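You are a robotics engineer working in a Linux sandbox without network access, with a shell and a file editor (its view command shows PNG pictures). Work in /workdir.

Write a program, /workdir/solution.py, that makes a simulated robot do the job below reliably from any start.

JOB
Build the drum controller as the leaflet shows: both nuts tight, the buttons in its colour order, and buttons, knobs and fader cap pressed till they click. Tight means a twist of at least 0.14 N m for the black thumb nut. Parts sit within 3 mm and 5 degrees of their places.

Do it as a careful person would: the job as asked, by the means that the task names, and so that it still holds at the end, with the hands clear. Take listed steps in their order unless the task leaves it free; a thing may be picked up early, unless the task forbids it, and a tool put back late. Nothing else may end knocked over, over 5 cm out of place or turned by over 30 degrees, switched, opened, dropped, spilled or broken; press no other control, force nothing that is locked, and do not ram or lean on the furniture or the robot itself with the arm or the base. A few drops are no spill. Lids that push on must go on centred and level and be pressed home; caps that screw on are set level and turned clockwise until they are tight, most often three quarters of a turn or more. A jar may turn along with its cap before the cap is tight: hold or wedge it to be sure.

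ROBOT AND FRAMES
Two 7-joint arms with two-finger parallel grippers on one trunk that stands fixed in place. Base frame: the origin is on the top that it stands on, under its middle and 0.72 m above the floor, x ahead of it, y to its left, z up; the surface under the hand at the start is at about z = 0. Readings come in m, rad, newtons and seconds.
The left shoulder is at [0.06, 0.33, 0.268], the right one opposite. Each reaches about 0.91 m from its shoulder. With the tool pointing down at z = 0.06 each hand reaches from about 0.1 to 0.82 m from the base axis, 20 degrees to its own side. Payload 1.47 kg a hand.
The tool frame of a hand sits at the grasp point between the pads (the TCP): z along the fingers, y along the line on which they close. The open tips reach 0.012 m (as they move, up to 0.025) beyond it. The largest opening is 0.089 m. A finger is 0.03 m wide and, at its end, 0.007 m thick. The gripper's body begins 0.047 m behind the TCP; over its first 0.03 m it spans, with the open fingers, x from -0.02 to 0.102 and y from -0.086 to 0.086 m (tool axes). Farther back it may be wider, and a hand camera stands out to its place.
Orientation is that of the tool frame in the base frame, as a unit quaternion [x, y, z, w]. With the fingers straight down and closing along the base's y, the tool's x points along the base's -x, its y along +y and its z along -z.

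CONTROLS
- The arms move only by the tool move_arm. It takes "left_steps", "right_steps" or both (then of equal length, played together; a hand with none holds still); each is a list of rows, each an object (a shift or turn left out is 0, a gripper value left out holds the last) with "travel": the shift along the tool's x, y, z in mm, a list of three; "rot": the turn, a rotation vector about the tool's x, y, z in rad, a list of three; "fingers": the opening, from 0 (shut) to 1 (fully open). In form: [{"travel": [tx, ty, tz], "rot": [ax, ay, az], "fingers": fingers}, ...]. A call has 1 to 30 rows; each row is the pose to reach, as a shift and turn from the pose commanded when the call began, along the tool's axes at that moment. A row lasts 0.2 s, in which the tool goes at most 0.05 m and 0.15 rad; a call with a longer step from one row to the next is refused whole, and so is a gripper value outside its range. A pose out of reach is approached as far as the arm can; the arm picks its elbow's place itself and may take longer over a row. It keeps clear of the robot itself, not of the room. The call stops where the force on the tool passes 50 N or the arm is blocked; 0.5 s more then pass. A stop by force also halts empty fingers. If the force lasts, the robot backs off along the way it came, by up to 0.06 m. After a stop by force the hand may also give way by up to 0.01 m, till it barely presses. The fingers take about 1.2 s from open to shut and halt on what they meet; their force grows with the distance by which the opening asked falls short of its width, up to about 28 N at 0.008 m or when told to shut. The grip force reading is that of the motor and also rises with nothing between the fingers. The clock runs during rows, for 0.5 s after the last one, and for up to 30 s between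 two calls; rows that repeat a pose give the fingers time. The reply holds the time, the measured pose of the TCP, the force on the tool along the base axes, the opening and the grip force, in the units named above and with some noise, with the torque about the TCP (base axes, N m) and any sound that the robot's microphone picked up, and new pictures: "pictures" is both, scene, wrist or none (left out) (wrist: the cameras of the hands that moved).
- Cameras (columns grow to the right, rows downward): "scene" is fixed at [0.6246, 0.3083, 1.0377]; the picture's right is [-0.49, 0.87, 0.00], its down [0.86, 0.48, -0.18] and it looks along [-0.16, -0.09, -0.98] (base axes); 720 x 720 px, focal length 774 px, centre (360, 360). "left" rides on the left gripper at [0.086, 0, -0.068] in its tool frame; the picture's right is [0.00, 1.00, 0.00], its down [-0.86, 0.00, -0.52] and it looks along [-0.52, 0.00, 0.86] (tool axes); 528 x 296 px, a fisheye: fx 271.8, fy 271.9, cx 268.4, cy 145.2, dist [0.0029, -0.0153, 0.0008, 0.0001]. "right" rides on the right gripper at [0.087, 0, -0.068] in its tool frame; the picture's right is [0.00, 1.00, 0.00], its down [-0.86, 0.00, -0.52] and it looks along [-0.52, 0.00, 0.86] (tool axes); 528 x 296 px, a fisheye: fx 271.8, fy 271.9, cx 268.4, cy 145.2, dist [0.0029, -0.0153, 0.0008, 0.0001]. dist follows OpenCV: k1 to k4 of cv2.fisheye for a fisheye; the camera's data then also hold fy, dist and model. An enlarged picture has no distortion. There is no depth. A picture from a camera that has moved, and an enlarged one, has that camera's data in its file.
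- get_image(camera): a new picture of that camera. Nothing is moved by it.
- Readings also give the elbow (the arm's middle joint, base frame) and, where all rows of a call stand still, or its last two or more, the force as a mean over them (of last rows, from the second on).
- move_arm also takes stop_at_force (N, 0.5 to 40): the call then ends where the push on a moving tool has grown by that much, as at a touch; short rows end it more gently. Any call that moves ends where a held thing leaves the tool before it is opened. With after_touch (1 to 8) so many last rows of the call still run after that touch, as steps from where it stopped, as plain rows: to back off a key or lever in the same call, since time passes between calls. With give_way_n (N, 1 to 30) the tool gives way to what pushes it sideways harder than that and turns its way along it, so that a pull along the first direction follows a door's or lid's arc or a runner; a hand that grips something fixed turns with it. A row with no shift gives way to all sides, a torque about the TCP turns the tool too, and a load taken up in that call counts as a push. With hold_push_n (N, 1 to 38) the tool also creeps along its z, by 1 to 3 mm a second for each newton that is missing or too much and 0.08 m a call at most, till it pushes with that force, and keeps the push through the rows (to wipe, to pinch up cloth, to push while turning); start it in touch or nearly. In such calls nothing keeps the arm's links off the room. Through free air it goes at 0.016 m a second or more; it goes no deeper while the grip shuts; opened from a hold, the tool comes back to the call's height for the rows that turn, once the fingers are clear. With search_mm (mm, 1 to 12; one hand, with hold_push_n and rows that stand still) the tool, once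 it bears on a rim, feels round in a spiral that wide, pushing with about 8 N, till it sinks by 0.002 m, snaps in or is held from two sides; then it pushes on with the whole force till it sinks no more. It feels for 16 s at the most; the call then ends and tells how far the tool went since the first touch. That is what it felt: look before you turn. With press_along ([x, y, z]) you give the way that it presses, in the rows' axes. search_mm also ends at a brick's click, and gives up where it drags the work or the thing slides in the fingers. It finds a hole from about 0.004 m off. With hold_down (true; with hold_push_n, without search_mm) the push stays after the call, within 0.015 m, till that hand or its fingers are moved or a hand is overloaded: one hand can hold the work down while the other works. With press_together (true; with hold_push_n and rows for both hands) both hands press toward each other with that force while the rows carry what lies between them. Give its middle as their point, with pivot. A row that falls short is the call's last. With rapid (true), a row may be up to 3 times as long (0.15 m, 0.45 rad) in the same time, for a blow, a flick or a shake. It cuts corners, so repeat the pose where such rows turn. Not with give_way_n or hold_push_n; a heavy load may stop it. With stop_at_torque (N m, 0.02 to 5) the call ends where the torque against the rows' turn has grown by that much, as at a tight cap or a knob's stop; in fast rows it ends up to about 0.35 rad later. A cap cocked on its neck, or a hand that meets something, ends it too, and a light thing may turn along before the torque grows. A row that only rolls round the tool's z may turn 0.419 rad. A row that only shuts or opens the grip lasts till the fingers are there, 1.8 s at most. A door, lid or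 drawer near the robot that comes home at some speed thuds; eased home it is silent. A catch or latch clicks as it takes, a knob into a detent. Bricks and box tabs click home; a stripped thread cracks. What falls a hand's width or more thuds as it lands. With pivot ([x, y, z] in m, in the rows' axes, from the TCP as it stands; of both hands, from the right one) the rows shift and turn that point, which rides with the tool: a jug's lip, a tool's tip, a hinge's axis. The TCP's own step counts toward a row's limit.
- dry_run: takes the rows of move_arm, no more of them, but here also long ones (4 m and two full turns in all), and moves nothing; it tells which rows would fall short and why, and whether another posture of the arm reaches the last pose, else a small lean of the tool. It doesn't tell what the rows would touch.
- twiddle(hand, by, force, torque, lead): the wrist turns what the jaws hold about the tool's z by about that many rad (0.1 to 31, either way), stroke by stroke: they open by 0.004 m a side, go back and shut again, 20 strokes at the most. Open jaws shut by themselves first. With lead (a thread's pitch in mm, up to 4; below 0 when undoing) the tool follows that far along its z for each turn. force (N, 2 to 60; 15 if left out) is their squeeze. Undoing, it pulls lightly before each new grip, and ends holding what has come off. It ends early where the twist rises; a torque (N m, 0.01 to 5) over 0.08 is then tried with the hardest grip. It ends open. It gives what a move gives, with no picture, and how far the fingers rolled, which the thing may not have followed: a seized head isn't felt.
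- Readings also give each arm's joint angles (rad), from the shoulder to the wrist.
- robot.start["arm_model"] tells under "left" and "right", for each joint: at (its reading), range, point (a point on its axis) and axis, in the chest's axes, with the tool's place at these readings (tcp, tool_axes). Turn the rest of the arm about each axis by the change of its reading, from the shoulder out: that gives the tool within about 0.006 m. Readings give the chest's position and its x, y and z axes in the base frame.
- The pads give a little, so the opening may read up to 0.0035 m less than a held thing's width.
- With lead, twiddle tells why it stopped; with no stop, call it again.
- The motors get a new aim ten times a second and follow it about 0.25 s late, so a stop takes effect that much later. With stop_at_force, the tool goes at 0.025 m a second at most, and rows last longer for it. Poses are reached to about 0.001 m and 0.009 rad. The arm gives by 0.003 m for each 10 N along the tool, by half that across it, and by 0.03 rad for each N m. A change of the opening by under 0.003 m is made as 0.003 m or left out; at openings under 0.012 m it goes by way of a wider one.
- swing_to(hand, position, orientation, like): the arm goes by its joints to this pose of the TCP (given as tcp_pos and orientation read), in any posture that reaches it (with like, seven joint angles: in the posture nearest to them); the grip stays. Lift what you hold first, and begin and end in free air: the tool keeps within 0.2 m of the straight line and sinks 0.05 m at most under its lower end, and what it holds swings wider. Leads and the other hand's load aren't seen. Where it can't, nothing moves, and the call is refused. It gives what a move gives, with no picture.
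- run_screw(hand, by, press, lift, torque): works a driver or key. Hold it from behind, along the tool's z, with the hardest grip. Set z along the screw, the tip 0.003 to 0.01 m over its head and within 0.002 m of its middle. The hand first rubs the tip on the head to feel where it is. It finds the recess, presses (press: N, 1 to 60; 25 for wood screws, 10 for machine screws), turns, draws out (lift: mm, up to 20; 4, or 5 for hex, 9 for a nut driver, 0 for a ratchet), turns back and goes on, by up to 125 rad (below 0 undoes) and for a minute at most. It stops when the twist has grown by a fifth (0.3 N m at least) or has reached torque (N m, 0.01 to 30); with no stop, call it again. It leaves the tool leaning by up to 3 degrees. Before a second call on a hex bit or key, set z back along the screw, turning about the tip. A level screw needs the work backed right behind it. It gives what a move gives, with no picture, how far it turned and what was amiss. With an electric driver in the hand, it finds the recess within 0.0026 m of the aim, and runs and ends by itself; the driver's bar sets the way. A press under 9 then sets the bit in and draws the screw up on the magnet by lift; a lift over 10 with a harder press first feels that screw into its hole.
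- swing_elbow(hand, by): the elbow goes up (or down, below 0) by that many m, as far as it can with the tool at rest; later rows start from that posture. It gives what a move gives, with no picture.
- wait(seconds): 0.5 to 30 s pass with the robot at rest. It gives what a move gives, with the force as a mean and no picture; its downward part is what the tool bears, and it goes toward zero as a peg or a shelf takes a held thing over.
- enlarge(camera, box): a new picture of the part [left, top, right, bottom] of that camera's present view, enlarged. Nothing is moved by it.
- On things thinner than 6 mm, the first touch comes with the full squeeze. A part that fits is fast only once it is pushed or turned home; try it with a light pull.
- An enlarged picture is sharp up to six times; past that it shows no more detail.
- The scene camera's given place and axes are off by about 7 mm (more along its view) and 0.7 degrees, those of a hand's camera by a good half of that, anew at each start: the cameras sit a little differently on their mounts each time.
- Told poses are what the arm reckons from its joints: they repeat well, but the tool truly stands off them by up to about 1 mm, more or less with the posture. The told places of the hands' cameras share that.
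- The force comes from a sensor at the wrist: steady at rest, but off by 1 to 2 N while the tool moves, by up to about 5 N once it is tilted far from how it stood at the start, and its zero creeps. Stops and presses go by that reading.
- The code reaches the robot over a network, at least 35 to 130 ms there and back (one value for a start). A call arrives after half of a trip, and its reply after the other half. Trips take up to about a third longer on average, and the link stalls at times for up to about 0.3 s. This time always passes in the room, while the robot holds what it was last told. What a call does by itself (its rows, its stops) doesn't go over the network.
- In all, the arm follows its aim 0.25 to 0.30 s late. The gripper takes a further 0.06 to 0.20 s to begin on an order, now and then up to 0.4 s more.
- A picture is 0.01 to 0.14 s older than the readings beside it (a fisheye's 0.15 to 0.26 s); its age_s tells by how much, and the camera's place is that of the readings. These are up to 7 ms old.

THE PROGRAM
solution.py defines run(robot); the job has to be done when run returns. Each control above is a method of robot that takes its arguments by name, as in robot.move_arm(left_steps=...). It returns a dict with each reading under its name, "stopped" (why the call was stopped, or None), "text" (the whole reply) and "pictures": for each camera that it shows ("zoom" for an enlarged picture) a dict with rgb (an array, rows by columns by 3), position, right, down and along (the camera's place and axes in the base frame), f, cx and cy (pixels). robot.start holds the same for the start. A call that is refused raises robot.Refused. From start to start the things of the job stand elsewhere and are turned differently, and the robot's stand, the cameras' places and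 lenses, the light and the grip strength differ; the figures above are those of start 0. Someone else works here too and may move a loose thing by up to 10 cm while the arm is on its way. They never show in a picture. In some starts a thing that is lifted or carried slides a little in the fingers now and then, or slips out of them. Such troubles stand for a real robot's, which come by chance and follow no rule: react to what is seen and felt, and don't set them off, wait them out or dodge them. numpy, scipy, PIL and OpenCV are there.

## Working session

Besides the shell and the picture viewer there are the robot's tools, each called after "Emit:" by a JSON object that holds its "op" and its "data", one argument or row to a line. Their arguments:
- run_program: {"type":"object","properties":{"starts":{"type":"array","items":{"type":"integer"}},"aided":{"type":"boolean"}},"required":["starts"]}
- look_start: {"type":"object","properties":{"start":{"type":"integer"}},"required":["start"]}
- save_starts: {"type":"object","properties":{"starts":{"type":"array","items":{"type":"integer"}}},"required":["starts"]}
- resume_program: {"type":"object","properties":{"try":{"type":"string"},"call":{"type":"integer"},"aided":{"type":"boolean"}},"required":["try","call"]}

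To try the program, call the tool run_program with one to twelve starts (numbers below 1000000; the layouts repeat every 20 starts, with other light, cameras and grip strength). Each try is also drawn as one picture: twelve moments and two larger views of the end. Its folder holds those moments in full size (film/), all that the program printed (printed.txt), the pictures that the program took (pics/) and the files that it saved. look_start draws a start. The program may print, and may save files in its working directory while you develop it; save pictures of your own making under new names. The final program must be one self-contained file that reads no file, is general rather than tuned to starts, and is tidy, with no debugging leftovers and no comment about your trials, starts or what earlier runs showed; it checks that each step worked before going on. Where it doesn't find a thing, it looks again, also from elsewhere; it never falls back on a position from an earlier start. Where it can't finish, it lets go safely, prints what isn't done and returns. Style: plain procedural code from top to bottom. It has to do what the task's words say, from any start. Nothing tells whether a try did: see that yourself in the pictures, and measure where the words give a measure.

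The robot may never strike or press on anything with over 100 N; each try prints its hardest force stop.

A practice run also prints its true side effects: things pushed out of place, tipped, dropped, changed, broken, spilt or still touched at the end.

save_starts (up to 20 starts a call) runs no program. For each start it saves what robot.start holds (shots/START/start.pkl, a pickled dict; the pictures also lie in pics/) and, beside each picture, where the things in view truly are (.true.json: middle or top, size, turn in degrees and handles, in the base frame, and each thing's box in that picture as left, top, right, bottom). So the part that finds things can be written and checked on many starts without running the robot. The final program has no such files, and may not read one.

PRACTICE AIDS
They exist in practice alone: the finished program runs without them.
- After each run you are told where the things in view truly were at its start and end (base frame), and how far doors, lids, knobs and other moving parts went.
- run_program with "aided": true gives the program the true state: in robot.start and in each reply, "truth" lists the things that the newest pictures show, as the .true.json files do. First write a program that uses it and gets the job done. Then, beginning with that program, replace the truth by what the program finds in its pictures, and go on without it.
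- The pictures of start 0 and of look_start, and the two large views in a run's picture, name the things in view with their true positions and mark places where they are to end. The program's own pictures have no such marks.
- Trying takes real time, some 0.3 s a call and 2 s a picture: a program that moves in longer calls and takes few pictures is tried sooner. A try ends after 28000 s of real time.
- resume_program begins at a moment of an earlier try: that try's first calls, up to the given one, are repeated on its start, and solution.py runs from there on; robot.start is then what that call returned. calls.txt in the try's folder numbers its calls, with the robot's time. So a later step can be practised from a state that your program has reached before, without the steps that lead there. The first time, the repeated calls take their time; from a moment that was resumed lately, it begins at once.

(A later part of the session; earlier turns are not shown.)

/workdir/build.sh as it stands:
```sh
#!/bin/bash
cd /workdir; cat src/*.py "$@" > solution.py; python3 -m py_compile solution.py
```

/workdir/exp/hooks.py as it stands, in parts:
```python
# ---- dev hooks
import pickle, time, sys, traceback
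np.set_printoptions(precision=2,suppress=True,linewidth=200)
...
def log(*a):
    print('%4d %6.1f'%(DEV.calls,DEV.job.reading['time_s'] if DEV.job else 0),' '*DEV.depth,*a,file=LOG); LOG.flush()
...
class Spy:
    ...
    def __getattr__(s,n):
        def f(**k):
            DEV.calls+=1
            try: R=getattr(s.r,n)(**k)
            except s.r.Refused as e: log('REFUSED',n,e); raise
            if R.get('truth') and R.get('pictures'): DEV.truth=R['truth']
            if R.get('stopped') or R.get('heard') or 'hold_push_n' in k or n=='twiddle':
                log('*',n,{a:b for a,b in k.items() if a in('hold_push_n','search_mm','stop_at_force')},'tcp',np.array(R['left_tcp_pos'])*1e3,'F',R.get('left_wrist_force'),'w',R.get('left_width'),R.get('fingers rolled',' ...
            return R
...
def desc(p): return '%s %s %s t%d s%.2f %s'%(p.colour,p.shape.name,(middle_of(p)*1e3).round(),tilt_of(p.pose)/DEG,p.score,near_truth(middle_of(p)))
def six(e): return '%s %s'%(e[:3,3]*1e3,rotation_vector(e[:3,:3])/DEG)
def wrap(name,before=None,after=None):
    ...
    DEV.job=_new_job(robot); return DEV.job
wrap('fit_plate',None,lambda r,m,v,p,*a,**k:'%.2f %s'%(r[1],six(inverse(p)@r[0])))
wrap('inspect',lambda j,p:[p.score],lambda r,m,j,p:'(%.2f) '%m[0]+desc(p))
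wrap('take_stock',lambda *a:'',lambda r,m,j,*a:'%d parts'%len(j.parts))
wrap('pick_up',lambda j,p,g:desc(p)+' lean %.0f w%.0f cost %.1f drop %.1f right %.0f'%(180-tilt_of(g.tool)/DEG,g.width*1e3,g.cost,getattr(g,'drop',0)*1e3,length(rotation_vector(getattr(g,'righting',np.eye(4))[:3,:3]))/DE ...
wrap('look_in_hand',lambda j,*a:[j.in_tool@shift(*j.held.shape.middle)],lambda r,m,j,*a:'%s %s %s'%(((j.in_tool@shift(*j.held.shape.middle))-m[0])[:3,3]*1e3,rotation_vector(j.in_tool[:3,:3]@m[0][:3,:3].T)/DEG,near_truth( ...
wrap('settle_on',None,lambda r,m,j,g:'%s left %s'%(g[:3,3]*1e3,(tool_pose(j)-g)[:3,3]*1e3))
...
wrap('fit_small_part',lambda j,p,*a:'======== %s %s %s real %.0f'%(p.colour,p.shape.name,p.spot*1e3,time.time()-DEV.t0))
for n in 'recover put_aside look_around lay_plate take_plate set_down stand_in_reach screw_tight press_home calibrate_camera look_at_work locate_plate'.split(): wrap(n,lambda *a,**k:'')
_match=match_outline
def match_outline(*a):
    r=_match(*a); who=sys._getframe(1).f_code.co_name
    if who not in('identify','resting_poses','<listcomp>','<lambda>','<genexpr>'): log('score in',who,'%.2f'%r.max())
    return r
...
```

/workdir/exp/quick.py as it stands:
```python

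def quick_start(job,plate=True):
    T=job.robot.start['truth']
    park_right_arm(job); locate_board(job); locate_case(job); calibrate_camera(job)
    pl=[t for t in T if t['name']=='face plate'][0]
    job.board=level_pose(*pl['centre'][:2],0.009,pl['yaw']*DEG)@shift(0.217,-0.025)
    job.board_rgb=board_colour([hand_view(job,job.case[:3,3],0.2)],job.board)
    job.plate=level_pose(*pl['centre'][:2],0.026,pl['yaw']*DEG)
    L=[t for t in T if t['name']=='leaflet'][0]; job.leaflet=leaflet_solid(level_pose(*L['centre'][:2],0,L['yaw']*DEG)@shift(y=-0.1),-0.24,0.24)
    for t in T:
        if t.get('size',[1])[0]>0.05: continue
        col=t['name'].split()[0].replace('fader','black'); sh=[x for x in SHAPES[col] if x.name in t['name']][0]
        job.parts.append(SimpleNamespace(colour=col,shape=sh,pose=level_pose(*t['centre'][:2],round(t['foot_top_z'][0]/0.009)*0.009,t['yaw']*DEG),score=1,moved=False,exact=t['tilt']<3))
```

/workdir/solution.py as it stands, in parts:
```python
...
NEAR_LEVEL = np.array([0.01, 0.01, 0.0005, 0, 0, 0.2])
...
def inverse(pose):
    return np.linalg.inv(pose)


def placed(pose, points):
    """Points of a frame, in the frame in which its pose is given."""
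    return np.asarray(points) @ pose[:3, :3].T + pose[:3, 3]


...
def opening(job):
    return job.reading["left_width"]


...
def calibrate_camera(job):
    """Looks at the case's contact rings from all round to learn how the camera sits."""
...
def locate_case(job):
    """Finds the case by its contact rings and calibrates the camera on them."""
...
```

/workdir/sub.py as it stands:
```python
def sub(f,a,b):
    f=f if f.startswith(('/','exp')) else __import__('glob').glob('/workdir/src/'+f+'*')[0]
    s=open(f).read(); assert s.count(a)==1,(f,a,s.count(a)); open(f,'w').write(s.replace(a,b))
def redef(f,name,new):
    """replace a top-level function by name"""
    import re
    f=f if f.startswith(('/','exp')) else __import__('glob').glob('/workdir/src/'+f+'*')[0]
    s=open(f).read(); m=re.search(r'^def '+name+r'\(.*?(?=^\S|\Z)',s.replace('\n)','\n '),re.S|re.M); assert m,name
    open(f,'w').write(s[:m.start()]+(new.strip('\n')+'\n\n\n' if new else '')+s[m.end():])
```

```bash
cd /workdir && cat > /tmp/e.py <<'E'
import sys; sys.path.insert(0,'/workdir')
from sub import *
sub('exp/hooks.py',"wrap('pick_up',","wrap('take_hold',")
sub('exp/hooks.py',"wrap('fit_plate',None,lambda r,m,v,p,*a,**k:'%.2f %s'%(r[1],six(inverse(p)@r[0])))","""wrap('fit_plate',None,lambda r,m,v,p,l,*a,**k:'%.2f %s'%(r[1],six(inverse(p)@r[0])) if l is NEAR_LEVEL else None)
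def true_plate(p): return ' '.join('[e%s t%d]'%((placed(p,(0,0,0.0122))-t['centre'])*1e3,t['tilt']) for t in DEV.truth if t['name']=='face plate')
wrap('fit_loose_plate',None,lambda r,m,v,p,*a,**k:'%.2f %s %s w%.1f f%.0f'%(r[1],six(inverse(p)@r[0]),true_plate(r[0]),opening(DEV.job)*1e3,DEV.job.reading['left_finger_force']))
wrap('is_fast',None,lambda r,m,j:r or None)
wrap('seen_at',None,lambda r,m,j,*a:r and len(j.fitted)<13 and desc(r) or None)""")
sub('exp/hooks.py',"lambda r,m,j,*a:'%s %s %s'%(((j.in_tool","lambda r,m,j,*a:'%.1f w%.1f f%.0f %s %s %s'%(r*1e3,opening(j)*1e3,j.reading['left_finger_force'],((j.in_tool")
sub('exp/hooks.py',"'recover put_aside","'search_parts put_plate_back lower_plate check_result give_up spot_on_plate recover put_aside")
sub('exp/hooks.py',"not in('identify',","not in('identify','seen_at',")
sub('exp/hooks.py',"str(R.get('stopped') or '')[:110].replace('the force on the tool changed by as much as was asked; the commanded pose now lies on the row\\'s line, as far a','touch'))","re.sub('the force on the tool changed by as much as was asked.*','touch',str(R.get('stopped') or ''))[:200])\n                if n=='twiddle': log('  text:',{a:b for a,b in R.items() if a not in s.start})")
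sub('exp/hooks.py','import pickle,','import re, pickle,')
sub('exp/quick.py','locate_case(job); calibrate_camera(job)','locate_case(job)')
E
python3 /tmp/e.py; ./build.sh exp/hooks.py; python3 -m pyflakes solution.py 2>&1 | head; cat > lint.py <<'E'
import ast,builtins,sys,glob
src=''.join(open(f).read() for f in sorted(glob.glob('/workdir/src/*.py'))); t=ast.parse(src)
top=set(dir(builtins))
for n in t.body:
    if isinstance(n,(ast.FunctionDef,ast.ClassDef)): top.add(n.name)
    elif isinstance(n,(ast.Import,ast.ImportFrom)): top|={a.asname or a.name for a in n.names}
    elif isinstance(n,ast.Assign): top|={x.id for a in n.targets for x in ast.walk(a) if isinstance(x,ast.Name)}
used={x.id for x in ast.walk(t) if isinstance(x,ast.Name) and isinstance(x.ctx,ast.Load)}
print('unused:',top-set(dir(builtins))-used-{'run'})
defs={n.name:n for n in t.body if isinstance(n,ast.FunctionDef)}
for n in defs.values():
    loc={x.id for x in ast.walk(n) if isinstance(x,ast.Name) and isinstance(x.ctx,ast.Store)}|{x.arg for x in ast.walk(n) if isinstance(x,ast.arg)}|{x.name for x in ast.walk(n) if isinstance(x,ast.FunctionDef) and x is not n}
    ld={x.id for x in ast.walk(n) if isinstance(x,ast.Name) and isinstance(x.ctx,ast.Load)}
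    if ld-loc-top: print(n.name,'undefined',ld-loc-top)
    if loc-ld-{'_'}: print(n.name,'unused local',loc-ld-{'_'})
    if loc&set(defs): print(n.name,'shadows',loc&set(defs))
for c in ast.walk(t):
    if isinstance(c,ast.Call) and isinstance(c.func,ast.Name) and c.func.id in defs and not any(isinstance(a,ast.Starred) for a in c.args):
        a=defs[c.func.id].args; k=len(c.args)+len(c.keywords)
        if k<len(a.args)-len(a.defaults) or (len(c.args)>len(a.args) and not a.vararg): print('args',c.func.id,c.lineno)
print('lines',src.count('\n'),'long',sum(len(l)>100 for l in src.split('\n')))
E
python3 lint.py
```

```text
python3.13: No module named pyflakes
unused: set()
command undefined {'refusal'}
rows_toward shadows {'travel'}
resting_poses shadows {'rest'}
persist undefined {'trouble'}
lines 2024 long 78
```

Emit:
{"op": "run_program", "data": {
  "starts": [45,42,50,51,52,53,54,55,56,57,58,59],
  "aided": true
}}

```text
start 45: the program ran to its end; ended at 1384 s after 706 calls; force stops 0; side effects: none; picture: runs/019_start45/film.png
truly, at the start (base frame, m): controller case middle [0.492, 0.161, 0.035], turned 177.0 degrees; face plate middle [0.753, 0.15, 0.038], turned 177.0 degrees; black thumb nut middle [0.287, 0.268, 0.016], turned 119.0 degrees; black thumb nut middle [0.229, 0.169, 0.016], turned 35.0 degrees; red drum button middle [0.309, 0.15, 0.024], turned -59.0 degrees; red drum button middle [0.77, 0.257, 0.024], turned -94.0 degrees; yellow drum button middle [0.211, 0.245, 0.024], turned 76.0 degrees; white drum button middle [0.558, 0.279, 0.024], turned 180.0 degrees; blue drum button middle [0.438, 0.363, 0.014], turned 108.0 degrees; green drum button middle [0.217, 0.293, 0.024], turned -174.0 degrees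; green drum button middle [0.618, 0.36, 0.014], turned 167.0 degrees; white drum button middle [0.664, 0.352, 0.014], turned -168.0 degrees; orange encoder knob middle [0.327, 0.228, 0.018], turned 165.0 degrees; orange encoder knob middle [0.403, 0.354, 0.01], turned 1.0 degrees; fader cap middle [0.427, 0.053, 0.017], turned -105.0 degrees; leaflet middle [0.492, -0.129, 0.133], turned 163.0 degrees
truly, at the end (base frame, m): controller case middle [0.492, 0.161, 0.035], turned 177.0 degrees; face plate middle [0.491, 0.161, 0.06], turned 177.0 degrees; black thumb nut middle [0.588, 0.109, 0.055], turned 139.0 degrees; black thumb nut middle [0.39, 0.118, 0.055], turned -26.0 degrees; red drum button middle [0.514, 0.204, 0.045], turned -109.0 degrees; red drum button middle [0.556, 0.202, 0.045], turned 177.0 degrees; yellow drum button middle [0.472, 0.206, 0.045], turned 92.0 degrees; white drum button middle [0.428, 0.167, 0.045], turned 177.0 degrees; blue drum button middle [0.554, 0.16, 0.045], turned 99.0 degrees; green drum button middle [0.47, 0.164, 0.045], turned -155.0 degrees; green drum button middle [0.512, 0.162, 0.045], turned -58.0 degrees; white drum button middle [0.43, 0.208, 0.045], turned 131.0 degrees; orange encoder knob middle [0.549, 0.11, 0.059], turned -137.0 degrees; orange encoder knob middle [0.507, 0.112, 0.059], turned -20.0 degrees; fader cap middle [0.447, 0.115, 0.057], turned -3.0 degrees; blue work board middle [0.538, 0.184, 0.012], turned 177.0 degrees
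The drum controller is built.

start 42: the program ran to its end; ended at 1285 s after 648 calls; force stops 0; side effects: none; picture: runs/019_start42/film.png
truly, at the start (base frame, m): controller case middle [0.492, 0.13, 0.035], turned -104.0 degrees; face plate middle [0.713, 0.113, 0.038], turned 171.0 degrees; black thumb nut middle [0.149, 0.245, 0.011], turned 81.0 degrees; black thumb nut middle [0.254, 0.153, 0.016], turned -6.0 degrees; red drum button middle [0.264, 0.234, 0.024], turned 117.0 degrees; red drum button middle [0.752, 0.255, 0.024], turned 134.0 degrees; yellow drum button middle [0.322, 0.304, 0.024], turned 19.0 degrees; white drum button middle [0.387, 0.22, 0.024], turned -45.0 degrees; blue drum button middle [0.651, 0.272, 0.024], turned 62.0 degrees; green drum button middle [0.22, 0.3, 0.024], turned -129.0 degrees; green drum button middle [0.517, 0.34, 0.014], turned -176.0 degrees; white drum button middle [0.467, 0.289, 0.024], turned 171.0 degrees; orange encoder knob middle [0.351, 0.162, 0.018], turned -79.0 degrees; orange encoder knob middle [0.263, 0.355, 0.018], turned -179.0 degrees; fader cap middle [0.346, 0.072, 0.017], turned -139.0 degrees; leaflet middle [0.569, -0.16, 0.133], turned 165.0 degrees
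truly, at the end (base frame, m): controller case middle [0.491, 0.13, 0.035], turned -105.0 degrees; face plate middle [0.491, 0.13, 0.06], turned -105.0 degrees; black thumb nut middle [0.512, 0.022, 0.055], turned 128.0 degrees; black thumb nut middle [0.563, 0.214, 0.055], turned -66.0 degrees; red drum button middle [0.465, 0.202, 0.045], turned 125.0 degrees; red drum button middle [0.454, 0.162, 0.045], turned 104.0 degrees; yellow drum button middle [0.443, 0.121, 0.045], turned 25.0 degrees; white drum button middle [0.473, 0.07, 0.045], turned 14.0 degrees; blue drum button middle [0.505, 0.192, 0.045], turned -7.0 degrees; green drum button middle [0.484, 0.11, 0.045], turned -89.0 degrees; green drum button middle [0.495, 0.151, 0.045], turned -18.0 degrees; white drum button middle [0.432, 0.081, 0.045], turned 104.0 degrees; orange encoder knob middle [0.553, 0.176, 0.059], turned -134.0 degrees; orange encoder knob middle [0.542, 0.135, 0.059], turned 81.0 degrees; fader cap middle [0.527, 0.077, 0.057], turned -105.0 degrees; blue work board middle [0.504, 0.173, 0.012], turned 171.0 degrees
The drum controller is built.

start 50: the program ran to its end; ended at 1475 s after 759 calls; force stops 0; side effects: none; picture: runs/019_start50/film.png
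truly, at the start (base frame, m): controller case middle [0.483, 0.17, 0.035], turned 180.0 degrees; face plate middle [0.745, 0.168, 0.038], turned 180.0 degrees; black thumb nut middle [0.246, 0.182, 0.016], turned 73.0 degrees; black thumb nut middle [0.293, 0.193, 0.016], turned 108.0 degrees; red drum button middle [0.271, 0.368, 0.014], turned 170.0 degrees; red drum button middle [0.517, 0.364, 0.015], turned 20.0 degrees; yellow drum button middle [0.184, 0.181, 0.024], turned -12.0 degrees; white drum button middle [0.586, 0.359, 0.014], turned -12.0 degrees; blue drum button middle [0.354, 0.288, 0.024], turned -73.0 degrees; green drum button middle [0.668, 0.311, 0.024], turned 69.0 degrees; green drum button middle [0.822, 0.276, 0.024], turned 144.0 degrees; white drum button middle [0.466, 0.278, 0.024], turned -84.0 degrees; orange encoder knob middle [0.358, 0.363, 0.01], turned -178.0 degrees; orange encoder knob middle [0.192, 0.251, 0.018], turned 93.0 degrees; fader cap middle [0.241, 0.131, 0.017], turned 86.0 degrees; leaflet middle [0.405, -0.131, 0.133], turned 171.0 degrees
truly, at the end (base frame, m): controller case middle [0.483, 0.171, 0.035], turned 179.0 degrees; face plate middle [0.483, 0.171, 0.06], turned 179.0 degrees; black thumb nut middle [0.383, 0.125, 0.055], turned 76.0 degrees; black thumb nut middle [0.581, 0.12, 0.055], turned 114.0 degrees; red drum button middle [0.505, 0.215, 0.045], turned 10.0 degrees; red drum button middle [0.547, 0.214, 0.045], turned -80.0 degrees; yellow drum button middle [0.463, 0.216, 0.045], turned -75.0 degrees; white drum button middle [0.421, 0.217, 0.045], turned 72.0 degrees; blue drum button middle [0.546, 0.172, 0.045], turned -156.0 degrees; green drum button middle [0.504, 0.173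, 0.045], turned -24.0 degrees; green drum button middle [0.462, 0.174, 0.045], turned 136.0 degrees; white drum button middle [0.42, 0.175, 0.045], turned -95.0 degrees; orange encoder knob middle [0.542, 0.121, 0.059], turned 102.0 degrees; orange encoder knob middle [0.5, 0.122, 0.059], turned -158.0 degrees; fader cap middle [0.44, 0.124, 0.057], turned 179.0 degrees; blue work board middle [0.529, 0.194, 0.012], turned 180.0 degrees
Mishap: the fingers met something beside the button.
The drum controller is built.

start 51: the program ran to its end; ended at 2234 s after 1169 calls; force stops 0; side effects: none; picture: runs/019_start51/film.png
truly, at the start (base frame, m): controller case middle [0.509, 0.138, 0.035], turned -98.0 degrees; face plate middle [0.771, 0.16, 0.038], turned 178.0 degrees; black thumb nut middle [0.559, 0.287, 0.016], turned -20.0 degrees; black thumb nut middle [0.281, 0.281, 0.016], turned -152.0 degrees; red drum button middle [0.393, 0.259, 0.024], turned -7.0 degrees; red drum button middle [0.782, 0.361, 0.014], turned -13.0 degrees; yellow drum button middle [0.234, 0.312, 0.024], turned -118.0 degrees; white drum button middle [0.487, 0.373, 0.014], turned 11.0 degrees; blue drum button middle [0.637, 0.324, 0.024], turned 112.0 degrees; green drum button middle [0.24, 0.197, 0.024], turned -24.0 degrees; green drum button middle [0.365, 0.165, 0.024], turned 87.0 degrees; white drum button middle [0.379, 0.317, 0.024], turned 25.0 degrees; orange encoder knob middle [0.237, 0.258, 0.018], turned 27.0 degrees; orange encoder knob middle [0.163, 0.195, 0.009], turned -146.0 degrees; fader cap middle [0.384, 0.038, 0.011], turned -2.0 degrees; leaflet middle [0.515, -0.154, 0.133], turned 166.0 degrees
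truly, at the end (base frame, m): controller case middle [0.51, 0.138, 0.035], turned -97.0 degrees; face plate middle [0.51, 0.138, 0.06], turned -98.0 degrees; black thumb nut middle [0.57, 0.23, 0.055], turned -161.0 degrees; black thumb nut middle [0.544, 0.034, 0.055], turned -119.0 degrees; red drum button middle [0.474, 0.207, 0.045], turned 2.0 degrees; red drum button middle [0.469, 0.165, 0.045], turned 42.0 degrees; yellow drum button middle [0.463, 0.123, 0.045], turned 171.0 degrees; white drum button middle [0.458, 0.082, 0.045], turned -131.0 degrees; blue drum button middle [0.516, 0.201, 0.045], turned 49.0 degrees; green drum button middle [0.505, 0.118, 0.045], turned 55.0 degrees; green drum button middle [0.511, 0.16, 0.045], turned 54.0 degrees; white drum button middle [0.499, 0.076, 0.045], turned 74.0 degrees; orange encoder knob middle [0.565, 0.192, 0.059], turned -19.0 degrees; orange encoder knob middle [0.559, 0.15, 0.059], turned 170.0 degrees; fader cap middle [0.552, 0.09, 0.057], turned 82.0 degrees; blue work board middle [0.556, 0.192, 0.012], turned 178.0 degrees
Mishap: the button slid in the fingers.
The drum controller is built.

start 52: the program ran to its end; ended at 624 s after 491 calls; force stops 0; side effects: none; picture: runs/019_start52/film.png
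truly, at the start (base frame, m): controller case middle [0.489, 0.209, 0.035], turned -175.0 degrees; face plate middle [0.75, 0.23, 0.038], turned -175.0 degrees; black thumb nut middle [0.203, 0.319, 0.016], turned 10.0 degrees; black thumb nut middle [0.2, 0.208, 0.016], turned -139.0 degrees; red drum button middle [0.544, 0.418, 0.014], turned -13.0 degrees; red drum button middle [0.724, 0.43, 0.014], turned -130.0 degrees; yellow drum button middle [0.214, 0.14, 0.024], turned 68.0 degrees; white drum button middle [0.588, 0.351, 0.024], turned -175.0 degrees; blue drum button middle [0.291, 0.267, 0.024], turned -96.0 degrees; green drum button middle [0.241, 0.359, 0.024], turned -91.0 degrees; green drum button middle [0.353, 0.361, 0.024], turned -63.0 degrees; white drum button middle [0.29, 0.362, 0.024], turned 29.0 degrees; orange encoder knob middle [0.219, 0.263, 0.018], turned -54.0 degrees; orange encoder knob middle [0.342, 0.158, 0.018], turned -139.0 degrees; fader cap middle [0.299, 0.139, 0.017], turned -175.0 degrees; leaflet middle [0.537, -0.065, 0.133], turned 175.0 degrees
truly, at the end (base frame, m): controller case middle [0.489, 0.209, 0.035], turned -176.0 degrees; face plate middle [0.488, 0.209, 0.06], turned -176.0 degrees; black thumb nut middle [0.446, 0.189, 0.055], turned -80.0 degrees; black thumb nut middle [0.591, 0.169, 0.055], turned -69.0 degrees; red drum button middle [0.544, 0.418, 0.014], turned -13.0 degrees; red drum button middle [0.724, 0.43, 0.014], turned -130.0 degrees; yellow drum button middle [0.214, 0.14, 0.024], turned 68.0 degrees; white drum button middle [0.588, 0.351, 0.024], turned -175.0 degrees; blue drum button middle [0.29, 0.267, 0.024], turned -96.0 degrees; green drum button middle [0.241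, 0.359, 0.024], turned -91.0 degrees; green drum button middle [0.353, 0.361, 0.024], turned -63.0 degrees; white drum button middle [0.29, 0.362, 0.024], turned 29.0 degrees; orange encoder knob middle [0.219, 0.263, 0.018], turned -54.0 degrees; orange encoder knob middle [0.342, 0.158, 0.018], turned -139.0 degrees; fader cap middle [0.299, 0.139, 0.017], turned -175.0 degrees; blue work board middle [0.532, 0.238, 0.012], turned -175.0 degrees
Mishap: the robot refused a call (it found no way there; nothing moved).
Mishap: the face plate was not seen on the case.
Mishap: the face plate was not seen on the case.
Mishap: the face plate was not seen on the case.
Mishap: the face plate was not seen on the case.
Mishap: the face plate was not seen on the case.
Mishap: the face plate was not seen on the case.
Mishap: the face plate was not seen on the case.
Not done: fit a black thumb nut; fit a blue button; fit a green button; fit a green button; fit a white button; fit a red button; fit a red button; fit a yellow button; fit a white button; fit a orange knob; fit a orange knob; fit a black fader cap; check the finished controller.

start 53: the program ran to its end; ended at 1514 s after 774 calls; force stops 0; side effects: none; picture: runs/019_start53/film.png
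truly, at the start (base frame, m): controller case middle [0.551, 0.135, 0.035], turned 169.0 degrees; face plate middle [0.808, 0.087, 0.038], turned 169.0 degrees; black thumb nut middle [0.309, 0.298, 0.016], turned 143.0 degrees; black thumb nut middle [0.417, 0.239, 0.016], turned 152.0 degrees; red drum button middle [0.27, 0.224, 0.024], turned -132.0 degrees; red drum button middle [0.838, 0.211, 0.024], turned 118.0 degrees; yellow drum button middle [0.552, 0.266, 0.024], turned 109.0 degrees; white drum button middle [0.685, 0.266, 0.024], turned -112.0 degrees; blue drum button middle [0.901, 0.194, 0.024], turned -85.0 degrees; green drum button middle [0.264, 0.144, 0.024], turned -172.0 degrees; green drum button middle [0.61, 0.282, 0.024], turned 124.0 degrees; white drum button middle [0.347, 0.193, 0.024], turned 154.0 degrees; orange encoder knob middle [0.459, 0.286, 0.018], turned -150.0 degrees; orange encoder knob middle [0.307, 0.337, 0.018], turned -7.0 degrees; fader cap middle [0.402, 0.009, 0.008], turned 60.0 degrees; leaflet middle [0.429, -0.171, 0.133], turned 172.0 degrees
truly, at the end (base frame, m): controller case middle [0.551, 0.136, 0.035], turned 170.0 degrees; face plate middle [0.551, 0.136, 0.06], turned 170.0 degrees; black thumb nut middle [0.445, 0.106, 0.055], turned 74.0 degrees; black thumb nut middle [0.639, 0.071, 0.055], turned 179.0 degrees; red drum button middle [0.58, 0.175, 0.045], turned 161.0 degrees; red drum button middle [0.621, 0.168, 0.045], turned 119.0 degrees; yellow drum button middle [0.539, 0.183, 0.045], turned 104.0 degrees; white drum button middle [0.497, 0.191, 0.045], turned -130.0 degrees; blue drum button middle [0.614, 0.126, 0.045], turned -133.0 degrees; green drum button middle [0.531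, 0.142, 0.045], turned -154.0 degrees; green drum button middle [0.572, 0.134, 0.045], turned 32.0 degrees; white drum button middle [0.49, 0.149, 0.045], turned 151.0 degrees; orange encoder knob middle [0.601, 0.078, 0.059], turned -63.0 degrees; orange encoder knob middle [0.56, 0.085, 0.059], turned 39.0 degrees; fader cap middle [0.501, 0.096, 0.057], turned -10.0 degrees; blue work board middle [0.6, 0.151, 0.012], turned 169.0 degrees
Mishap: the thing slipped in the fingers.
The drum controller is built.

start 54: the program ran to its end; ended at 1378 s after 677 calls; force stops 0; side effects: none; picture: runs/019_start54/film.png
truly, at the start (base frame, m): controller case middle [0.496, 0.168, 0.035], turned 177.0 degrees; face plate middle [0.757, 0.153, 0.038], turned 177.0 degrees; black thumb nut middle [0.372, 0.288, 0.016], turned -40.0 degrees; black thumb nut middle [0.201, 0.255, 0.016], turned -147.0 degrees; red drum button middle [0.672, 0.286, 0.024], turned 117.0 degrees; red drum button middle [0.583, 0.292, 0.024], turned -93.0 degrees; yellow drum button middle [0.512, 0.281, 0.024], turned -90.0 degrees; white drum button middle [0.808, 0.288, 0.024], turned -101.0 degrees; blue drum button middle [0.271, 0.342, 0.024], turned 67.0 degrees; green drum button middle [0.375, 0.367, 0.014], turned 5.0 degrees; green drum button middle [0.522, 0.363, 0.014], turned 10.0 degrees; white drum button middle [0.261, 0.246, 0.024], turned -17.0 degrees; orange encoder knob middle [0.354, 0.186, 0.018], turned -112.0 degrees; orange encoder knob middle [0.139, 0.16, 0.009], turned -74.0 degrees; fader cap middle [0.279, 0.14, 0.017], turned -113.0 degrees; leaflet middle [0.602, -0.12, 0.133], turned -173.0 degrees
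truly, at the end (base frame, m): controller case middle [0.496, 0.168, 0.035], turned 177.0 degrees; face plate middle [0.497, 0.167, 0.06], turned 177.0 degrees; black thumb nut middle [0.592, 0.114, 0.055], turned -26.0 degrees; black thumb nut middle [0.395, 0.126, 0.055], turned -130.0 degrees; red drum button middle [0.52, 0.21, 0.045], turned 50.0 degrees; red drum button middle [0.562, 0.208, 0.045], turned 176.0 degrees; yellow drum button middle [0.478, 0.212, 0.045], turned -94.0 degrees; white drum button middle [0.436, 0.215, 0.045], turned -109.0 degrees; blue drum button middle [0.56, 0.166, 0.045], turned -12.0 degrees; green drum button middle [0.476, 0.171, 0.045], turned -109.0 degrees; green drum button middle [0.518, 0.168, 0.045], turned -141.0 degrees; white drum button middle [0.434, 0.173, 0.045], turned -5.0 degrees; orange encoder knob middle [0.553, 0.116, 0.059], turned -67.0 degrees; orange encoder knob middle [0.511, 0.119, 0.059], turned 25.0 degrees; fader cap middle [0.451, 0.122, 0.057], turned -3.0 degrees; blue work board middle [0.543, 0.19, 0.012], turned 177.0 degrees
The drum controller is built.

start 55: the program ran to its end; ended at 1599 s after 841 calls; force stops 0; side effects: none; picture: runs/019_start55/film.png
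truly, at the start (base frame, m): controller case middle [0.51, 0.153, 0.035], turned 176.0 degrees; face plate middle [0.771, 0.133, 0.038], turned 176.0 degrees; black thumb nut middle [0.317, 0.131, 0.016], turned -172.0 degrees; black thumb nut middle [0.217, 0.258, 0.016], turned 86.0 degrees; red drum button middle [0.407, 0.297, 0.024], turned 59.0 degrees; red drum button middle [0.742, 0.242, 0.024], turned -65.0 degrees; yellow drum button middle [0.469, 0.311, 0.024], turned -92.0 degrees; white drum button middle [0.628, 0.345, 0.014], turned 141.0 degrees; blue drum button middle [0.273, 0.223, 0.024], turned 178.0 degrees; green drum button middle [0.283, 0.315, 0.024], turned -85.0 degrees; green drum button middle [0.76, 0.328, 0.014], turned -172.0 degrees; white drum button middle [0.531, 0.274, 0.024], turned -116.0 degrees; orange encoder knob middle [0.362, 0.18, 0.018], turned -169.0 degrees; orange encoder knob middle [0.229, 0.218, 0.018], turned 83.0 degrees; fader cap middle [0.245, 0.123, 0.017], turned 149.0 degrees; leaflet middle [0.425, -0.137, 0.133], turned 169.0 degrees
truly, at the end (base frame, m): controller case middle [0.509, 0.153, 0.035], turned 176.0 degrees; face plate middle [0.509, 0.153, 0.06], turned 176.0 degrees; black thumb nut middle [0.604, 0.098, 0.055], turned -123.0 degrees; black thumb nut middle [0.407, 0.113, 0.055], turned 75.0 degrees; red drum button middle [0.533, 0.195, 0.045], turned -17.0 degrees; red drum button middle [0.575, 0.192, 0.045], turned -151.0 degrees; yellow drum button middle [0.492, 0.198, 0.045], turned -99.0 degrees; white drum button middle [0.45, 0.202, 0.045], turned -115.0 degrees; blue drum button middle [0.572, 0.15, 0.045], turned 110.0 degrees; green drum button middle [0.488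, 0.157, 0.045], turned -82.0 degrees; green drum button middle [0.53, 0.153, 0.045], turned 50.0 degrees; white drum button middle [0.447, 0.16, 0.045], turned -116.0 degrees; orange encoder knob middle [0.565, 0.101, 0.059], turned -106.0 degrees; orange encoder knob middle [0.524, 0.104, 0.059], turned 162.0 degrees; fader cap middle [0.464, 0.109, 0.057], turned 175.0 degrees; blue work board middle [0.557, 0.174, 0.012], turned 176.0 degrees
Mishap: the robot refused a call (it found no way there; nothing moved).
Mishap: the button did not go in.
The drum controller is built.

start 56: the program ran to its end; ended at 692 s after 532 calls; force stops 0; side effects: none; picture: runs/019_start56/film.png
truly, at the start (base frame, m): controller case middle [0.455, 0.227, 0.035], turned -176.0 degrees; face plate middle [0.716, 0.245, 0.038], turned -176.0 degrees; black thumb nut middle [0.29, 0.407, 0.011], turned -177.0 degrees; black thumb nut middle [0.141, 0.182, 0.011], turned 102.0 degrees; red drum button middle [0.228, 0.287, 0.024], turned 152.0 degrees; red drum button middle [0.765, 0.404, 0.024], turned -71.0 degrees; yellow drum button middle [0.166, 0.401, 0.014], turned 12.0 degrees; white drum button middle [0.377, 0.425, 0.014], turned -6.0 degrees; blue drum button middle [0.551, 0.425, 0.014], turned 148.0 degrees; green drum button middle [0.316, 0.351, 0.024], turned -176.0 degrees; green drum button middle [0.494, 0.397, 0.024], turned -82.0 degrees; white drum button middle [0.224, 0.337, 0.024], turned 101.0 degrees; orange encoder knob middle [0.565, 0.371, 0.018], turned -88.0 degrees; orange encoder knob middle [0.185, 0.241, 0.018], turned -19.0 degrees; fader cap middle [0.361, 0.081, 0.007], turned 138.0 degrees; leaflet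 middle [0.521, -0.093, 0.133], turned -157.0 degrees
truly, at the end (base frame, m): controller case middle [0.455, 0.227, 0.035], turned -176.0 degrees; face plate middle [0.455, 0.227, 0.06], turned -176.0 degrees; black thumb nut middle [0.557, 0.185, 0.055], turned 131.0 degrees; black thumb nut middle [0.549, 0.207, 0.059], turned 88.0 degrees; red drum button middle [0.228, 0.287, 0.024], turned 152.0 degrees; red drum button middle [0.765, 0.404, 0.024], turned -71.0 degrees; yellow drum button middle [0.166, 0.401, 0.014], turned 12.0 degrees; white drum button middle [0.377, 0.425, 0.014], turned -6.0 degrees; blue drum button middle [0.551, 0.425, 0.014], turned 148.0 degrees; green drum button middle [0.316, 0.351, 0.024], turned -176.0 degrees; green drum button middle [0.494, 0.397, 0.024], turned -82.0 degrees; white drum button middle [0.224, 0.337, 0.024], turned 101.0 degrees; orange encoder knob middle [0.565, 0.371, 0.018], turned -88.0 degrees; orange encoder knob middle [0.185, 0.241, 0.018], turned -19.0 degrees; fader cap middle [0.361, 0.081, 0.007], turned 138.0 degrees; blue work board middle [0.498, 0.255, 0.012], turned -176.0 degrees
Mishap: the robot refused a call (it found no way there; nothing moved).
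Mishap: the face plate was not seen on the case.
Mishap: the face plate was not seen on the case.
Mishap: the face plate was not seen on the case.
Mishap: the face plate was not seen on the case.
Mishap: the face plate was not seen on the case.
Mishap: the face plate was not seen on the case.
Mishap: the face plate was not seen on the case.
Not done: fit a black thumb nut; fit a blue button; fit a green button; fit a green button; fit a white button; fit a red button; fit a red button; fit a yellow button; fit a white button; fit a orange knob; fit a orange knob; fit a black fader cap; check the finished controller.

start 57: the program ran to its end; ended at 697 s after 516 calls; force stops 0; side effects: pad case is still touched; picture: runs/019_start57/film.png
truly, at the start (base frame, m): controller case middle [0.48, 0.206, 0.035], turned -178.0 degrees; face plate middle [0.742, 0.217, 0.038], turned -178.0 degrees; black thumb nut middle [0.23, 0.294, 0.016], turned 58.0 degrees; black thumb nut middle [0.241, 0.403, 0.007], turned 169.0 degrees; red drum button middle [0.71, 0.333, 0.024], turned -132.0 degrees; red drum button middle [0.456, 0.342, 0.024], turned -156.0 degrees; yellow drum button middle [0.207, 0.242, 0.024], turned 132.0 degrees; white drum button middle [0.695, 0.415, 0.014], turned -174.0 degrees; blue drum button middle [0.559, 0.409, 0.014], turned -5.0 degrees; green drum button middle [0.292, 0.331, 0.024], turned -148.0 degrees; green drum button middle [0.801, 0.369, 0.024], turned -173.0 degrees; white drum button middle [0.511, 0.332, 0.024], turned 168.0 degrees; orange encoder knob middle [0.124, 0.245, 0.009], turned 60.0 degrees; orange encoder knob middle [0.358, 0.345, 0.018], turned 106.0 degrees; fader cap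 middle [0.329, 0.146, 0.017], turned 49.0 degrees; leaflet middle [0.519, -0.073, 0.133], turned 172.0 degrees
truly, at the end (base frame, m): controller case middle [0.48, 0.206, 0.035], turned -178.0 degrees; face plate middle [0.48, 0.206, 0.06], turned -178.0 degrees; black thumb nut middle [0.581, 0.162, 0.055], turned -18.0 degrees; black thumb nut middle [0.453, 0.05, 0.007], turned -124.0 degrees; red drum button middle [0.71, 0.333, 0.024], turned -132.0 degrees; red drum button middle [0.456, 0.343, 0.024], turned -156.0 degrees; yellow drum button middle [0.207, 0.242, 0.024], turned 132.0 degrees; white drum button middle [0.695, 0.415, 0.014], turned -174.0 degrees; blue drum button middle [0.559, 0.409, 0.014], turned -5.0 degrees; green drum button middle [0.292, 0.331, 0.024], turned -148.0 degrees; green drum button middle [0.801, 0.369, 0.024], turned -173.0 degrees; white drum button middle [0.511, 0.332, 0.024], turned 168.0 degrees; orange encoder knob middle [0.124, 0.245, 0.009], turned 60.0 degrees; orange encoder knob middle [0.358, 0.345, 0.018], turned 106.0 degrees; fader cap middle [0.329, 0.146, 0.017], turned 49.0 degrees; blue work board middle [0.524, 0.233, 0.012], turned -178.0 degrees
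Mishap: the robot refused a call (it found no way there; nothing moved).
Mishap: the face plate was not seen on the case.
Mishap: the face plate was not seen on the case.
Mishap: the face plate was not seen on the case.
Mishap: the face plate was not seen on the case.
Mishap: the face plate was not seen on the case.
Mishap: the face plate was not seen on the case.
Mishap: the face plate was not seen on the case.
Not done: fit a black thumb nut; fit a blue button; fit a green button; fit a green button; fit a white button; fit a red button; fit a red button; fit a yellow button; fit a white button; fit a orange knob; fit a orange knob; fit a black fader cap; check the finished controller.

start 58: the program ran to its end; ended at 1350 s after 694 calls; force stops 0; side effects: none; picture: runs/019_start58/film.png
truly, at the start (base frame, m): controller case middle [0.492, 0.111, 0.035], turned 174.0 degrees; face plate middle [0.752, 0.083, 0.038], turned 174.0 degrees; black thumb nut middle [0.25, 0.177, 0.016], turned 59.0 degrees; black thumb nut middle [0.198, 0.116, 0.016], turned -131.0 degrees; red drum button middle [0.238, 0.288, 0.024], turned 103.0 degrees; red drum button middle [0.72, 0.199, 0.024], turned -161.0 degrees; yellow drum button middle [0.318, 0.3, 0.024], turned -104.0 degrees; white drum button middle [0.293, 0.228, 0.024], turned -17.0 degrees; blue drum button middle [0.652, 0.294, 0.014], turned -42.0 degrees; green drum button middle [0.345, 0.224, 0.024], turned 69.0 degrees; green drum button middle [0.41, 0.318, 0.015], turned 133.0 degrees; white drum button middle [0.489, 0.22, 0.024], turned -53.0 degrees; orange encoder knob middle [0.549, 0.299, 0.009], turned -39.0 degrees; orange encoder knob middle [0.18, 0.19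, 0.01], turned -90.0 degrees; fader cap middle [0.373, 0.006, 0.017], turned 54.0 degrees; leaflet middle [0.41, -0.179, 0.133], turned 166.0 degrees
truly, at the end (base frame, m): controller case middle [0.492, 0.111, 0.035], turned 174.0 degrees; face plate middle [0.492, 0.11, 0.06], turned 174.0 degrees; black thumb nut middle [0.585, 0.052, 0.055], turned 82.0 degrees; black thumb nut middle [0.388, 0.074, 0.055], turned -96.0 degrees; red drum button middle [0.517, 0.152, 0.045], turned 30.0 degrees; red drum button middle [0.559, 0.147, 0.045], turned 118.0 degrees; yellow drum button middle [0.476, 0.156, 0.045], turned -177.0 degrees; white drum button middle [0.434, 0.161, 0.045], turned -16.0 degrees; blue drum button middle [0.555, 0.105, 0.045], turned -3.0 degrees; green drum button middle [0.513, 0.11, 0.045], turned -10.0 degrees; green drum button middle [0.471, 0.115, 0.045], turned 119.0 degrees; white drum button middle [0.429, 0.119, 0.045], turned -60.0 degrees; orange encoder knob middle [0.546, 0.057, 0.059], turned -85.0 degrees; orange encoder knob middle [0.504, 0.061, 0.059], turned 28.0 degrees; fader cap middle [0.445, 0.068, 0.057], turned 174.0 degrees; blue work board middle [0.539, 0.131, 0.012], turned 174.0 degrees
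Mishap: the robot refused a call (it found no way there; nothing moved).
The drum controller is built.

start 59: the program ran to its end; ended at 1432 s after 735 calls; force stops 0; side effects: none; picture: runs/019_start59/film.png
truly, at the start (base frame, m): controller case middle [0.497, 0.154, 0.035], turned 175.0 degrees; face plate middle [0.758, 0.13, 0.038], turned 175.0 degrees; black thumb nut middle [0.474, 0.341, 0.009], turned 168.0 degrees; black thumb nut middle [0.298, 0.362, 0.007], turned -45.0 degrees; red drum button middle [0.245, 0.262, 0.024], turned 46.0 degrees; red drum button middle [0.603, 0.276, 0.024], turned -123.0 degrees; yellow drum button middle [0.325, 0.213, 0.024], turned 27.0 degrees; white drum button middle [0.542, 0.28, 0.024], turned -5.0 degrees; blue drum button middle [0.677, 0.341, 0.014], turned 170.0 degrees; green drum button middle [0.314, 0.139, 0.024], turned 45.0 degrees; green drum button middle [0.821, 0.317, 0.014], turned -7.0 degrees; white drum button middle [0.396, 0.295, 0.024], turned -42.0 degrees; orange encoder knob middle [0.365, 0.366, 0.01], turned 161.0 degrees; orange encoder knob middle [0.215, 0.206, 0.018], turned -160.0 degrees; fader cap middle [0.347, 0.079, 0.017], turned -60.0 degrees; leaflet middle [0.461, -0.157, 0.133], turned 179.0 degrees
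truly, at the end (base frame, m): controller case middle [0.497, 0.154, 0.035], turned 175.0 degrees; face plate middle [0.497, 0.154, 0.06], turned 175.0 degrees; black thumb nut middle [0.591, 0.097, 0.055], turned -103.0 degrees; black thumb nut middle [0.394, 0.115, 0.055], turned -167.0 degrees; red drum button middle [0.522, 0.196, 0.045], turned -29.0 degrees; red drum button middle [0.564, 0.192, 0.045], turned 143.0 degrees; yellow drum button middle [0.48, 0.2, 0.045], turned 33.0 degrees; white drum button middle [0.438, 0.204, 0.045], turned -15.0 degrees; blue drum button middle [0.56, 0.151, 0.045], turned -49.0 degrees; green drum button middle [0.518, 0.154, 0.045], turned -18.0 degrees; green drum button middle [0.476, 0.158, 0.045], turned -123.0 degrees; white drum button middle [0.434, 0.162, 0.045], turned -52.0 degrees; orange encoder knob middle [0.553, 0.1, 0.059], turned -52.0 degrees; orange encoder knob middle [0.511, 0.104, 0.059], turned -81.0 degrees; fader cap middle [0.451, 0.11, 0.057], turned 175.0 degrees; blue work board middle [0.545, 0.174, 0.012], turned 175.0 degrees
Mishap: the knob is no longer where it was.
The drum controller is built.
```

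```bash
cd /workdir && ls && ls runs | tail -15 && wc -l src/*.py
```

```text
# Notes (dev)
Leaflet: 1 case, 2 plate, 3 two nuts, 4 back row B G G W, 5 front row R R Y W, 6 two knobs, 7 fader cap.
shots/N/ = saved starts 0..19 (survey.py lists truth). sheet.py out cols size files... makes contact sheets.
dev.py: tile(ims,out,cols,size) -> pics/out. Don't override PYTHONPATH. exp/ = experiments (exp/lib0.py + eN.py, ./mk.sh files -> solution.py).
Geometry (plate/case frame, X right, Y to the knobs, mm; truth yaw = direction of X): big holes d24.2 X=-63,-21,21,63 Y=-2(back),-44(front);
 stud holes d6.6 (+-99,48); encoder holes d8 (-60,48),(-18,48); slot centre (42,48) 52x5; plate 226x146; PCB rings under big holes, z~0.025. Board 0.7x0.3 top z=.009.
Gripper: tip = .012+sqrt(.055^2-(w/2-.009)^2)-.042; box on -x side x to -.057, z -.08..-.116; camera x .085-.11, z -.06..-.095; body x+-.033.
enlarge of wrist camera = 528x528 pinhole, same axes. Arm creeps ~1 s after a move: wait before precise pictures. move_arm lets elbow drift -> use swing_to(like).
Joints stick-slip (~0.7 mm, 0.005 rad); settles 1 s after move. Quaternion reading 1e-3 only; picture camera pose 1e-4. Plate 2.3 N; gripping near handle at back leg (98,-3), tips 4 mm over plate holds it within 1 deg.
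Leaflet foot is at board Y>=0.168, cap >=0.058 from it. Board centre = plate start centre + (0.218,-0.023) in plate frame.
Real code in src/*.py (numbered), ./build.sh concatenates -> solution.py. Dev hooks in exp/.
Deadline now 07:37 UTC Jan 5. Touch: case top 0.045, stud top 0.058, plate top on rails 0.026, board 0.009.
Stud d6 x13 (tip d4), shaft d6 x15 (tip d4), lever 8x3 x13 at X=42. Plate 3 thick; stud hole d6.8; handle legs (+-99; 4,-56) d8 foot d11, top 27.5; rails X=+-62, 10 wide.
Button body d24 z0-18, flange d29 18-20.5, cap d23 to 30.5 (top d20). Nut boss d13.5x4 + disc d22x10, hole d6.4. Knob d20x17 (top d17.4).
__pycache__
build.sh
dev.py
devlib.py
exp
lint.py
mk.sh
pics
runs
sheet.py
shots
solution.py
src
src_018
start0
sub.py
survey.py
018_start47
018_start48
018_start49
019_start42
019_start45
019_start50
019_start51
019_start52
019_start53
019_start54
019_start55
019_start56
019_start57
019_start58
019_start59
   69 src/10_head.py
   65 src/20_geometry.py
  156 src/30_arm.py
   51 src/35_world.py
  127 src/40_motion.py
  193 src/50_camera.py
   38 src/55_colour.py
  220 src/60_assembly.py
  324 src/70_parts.py
  166 src/75_grasp.py
  165 src/80_stock.py
  155 src/82_handling.py
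  203 src/85_steps.py
   92 src/90_run.py
 2024 total
```

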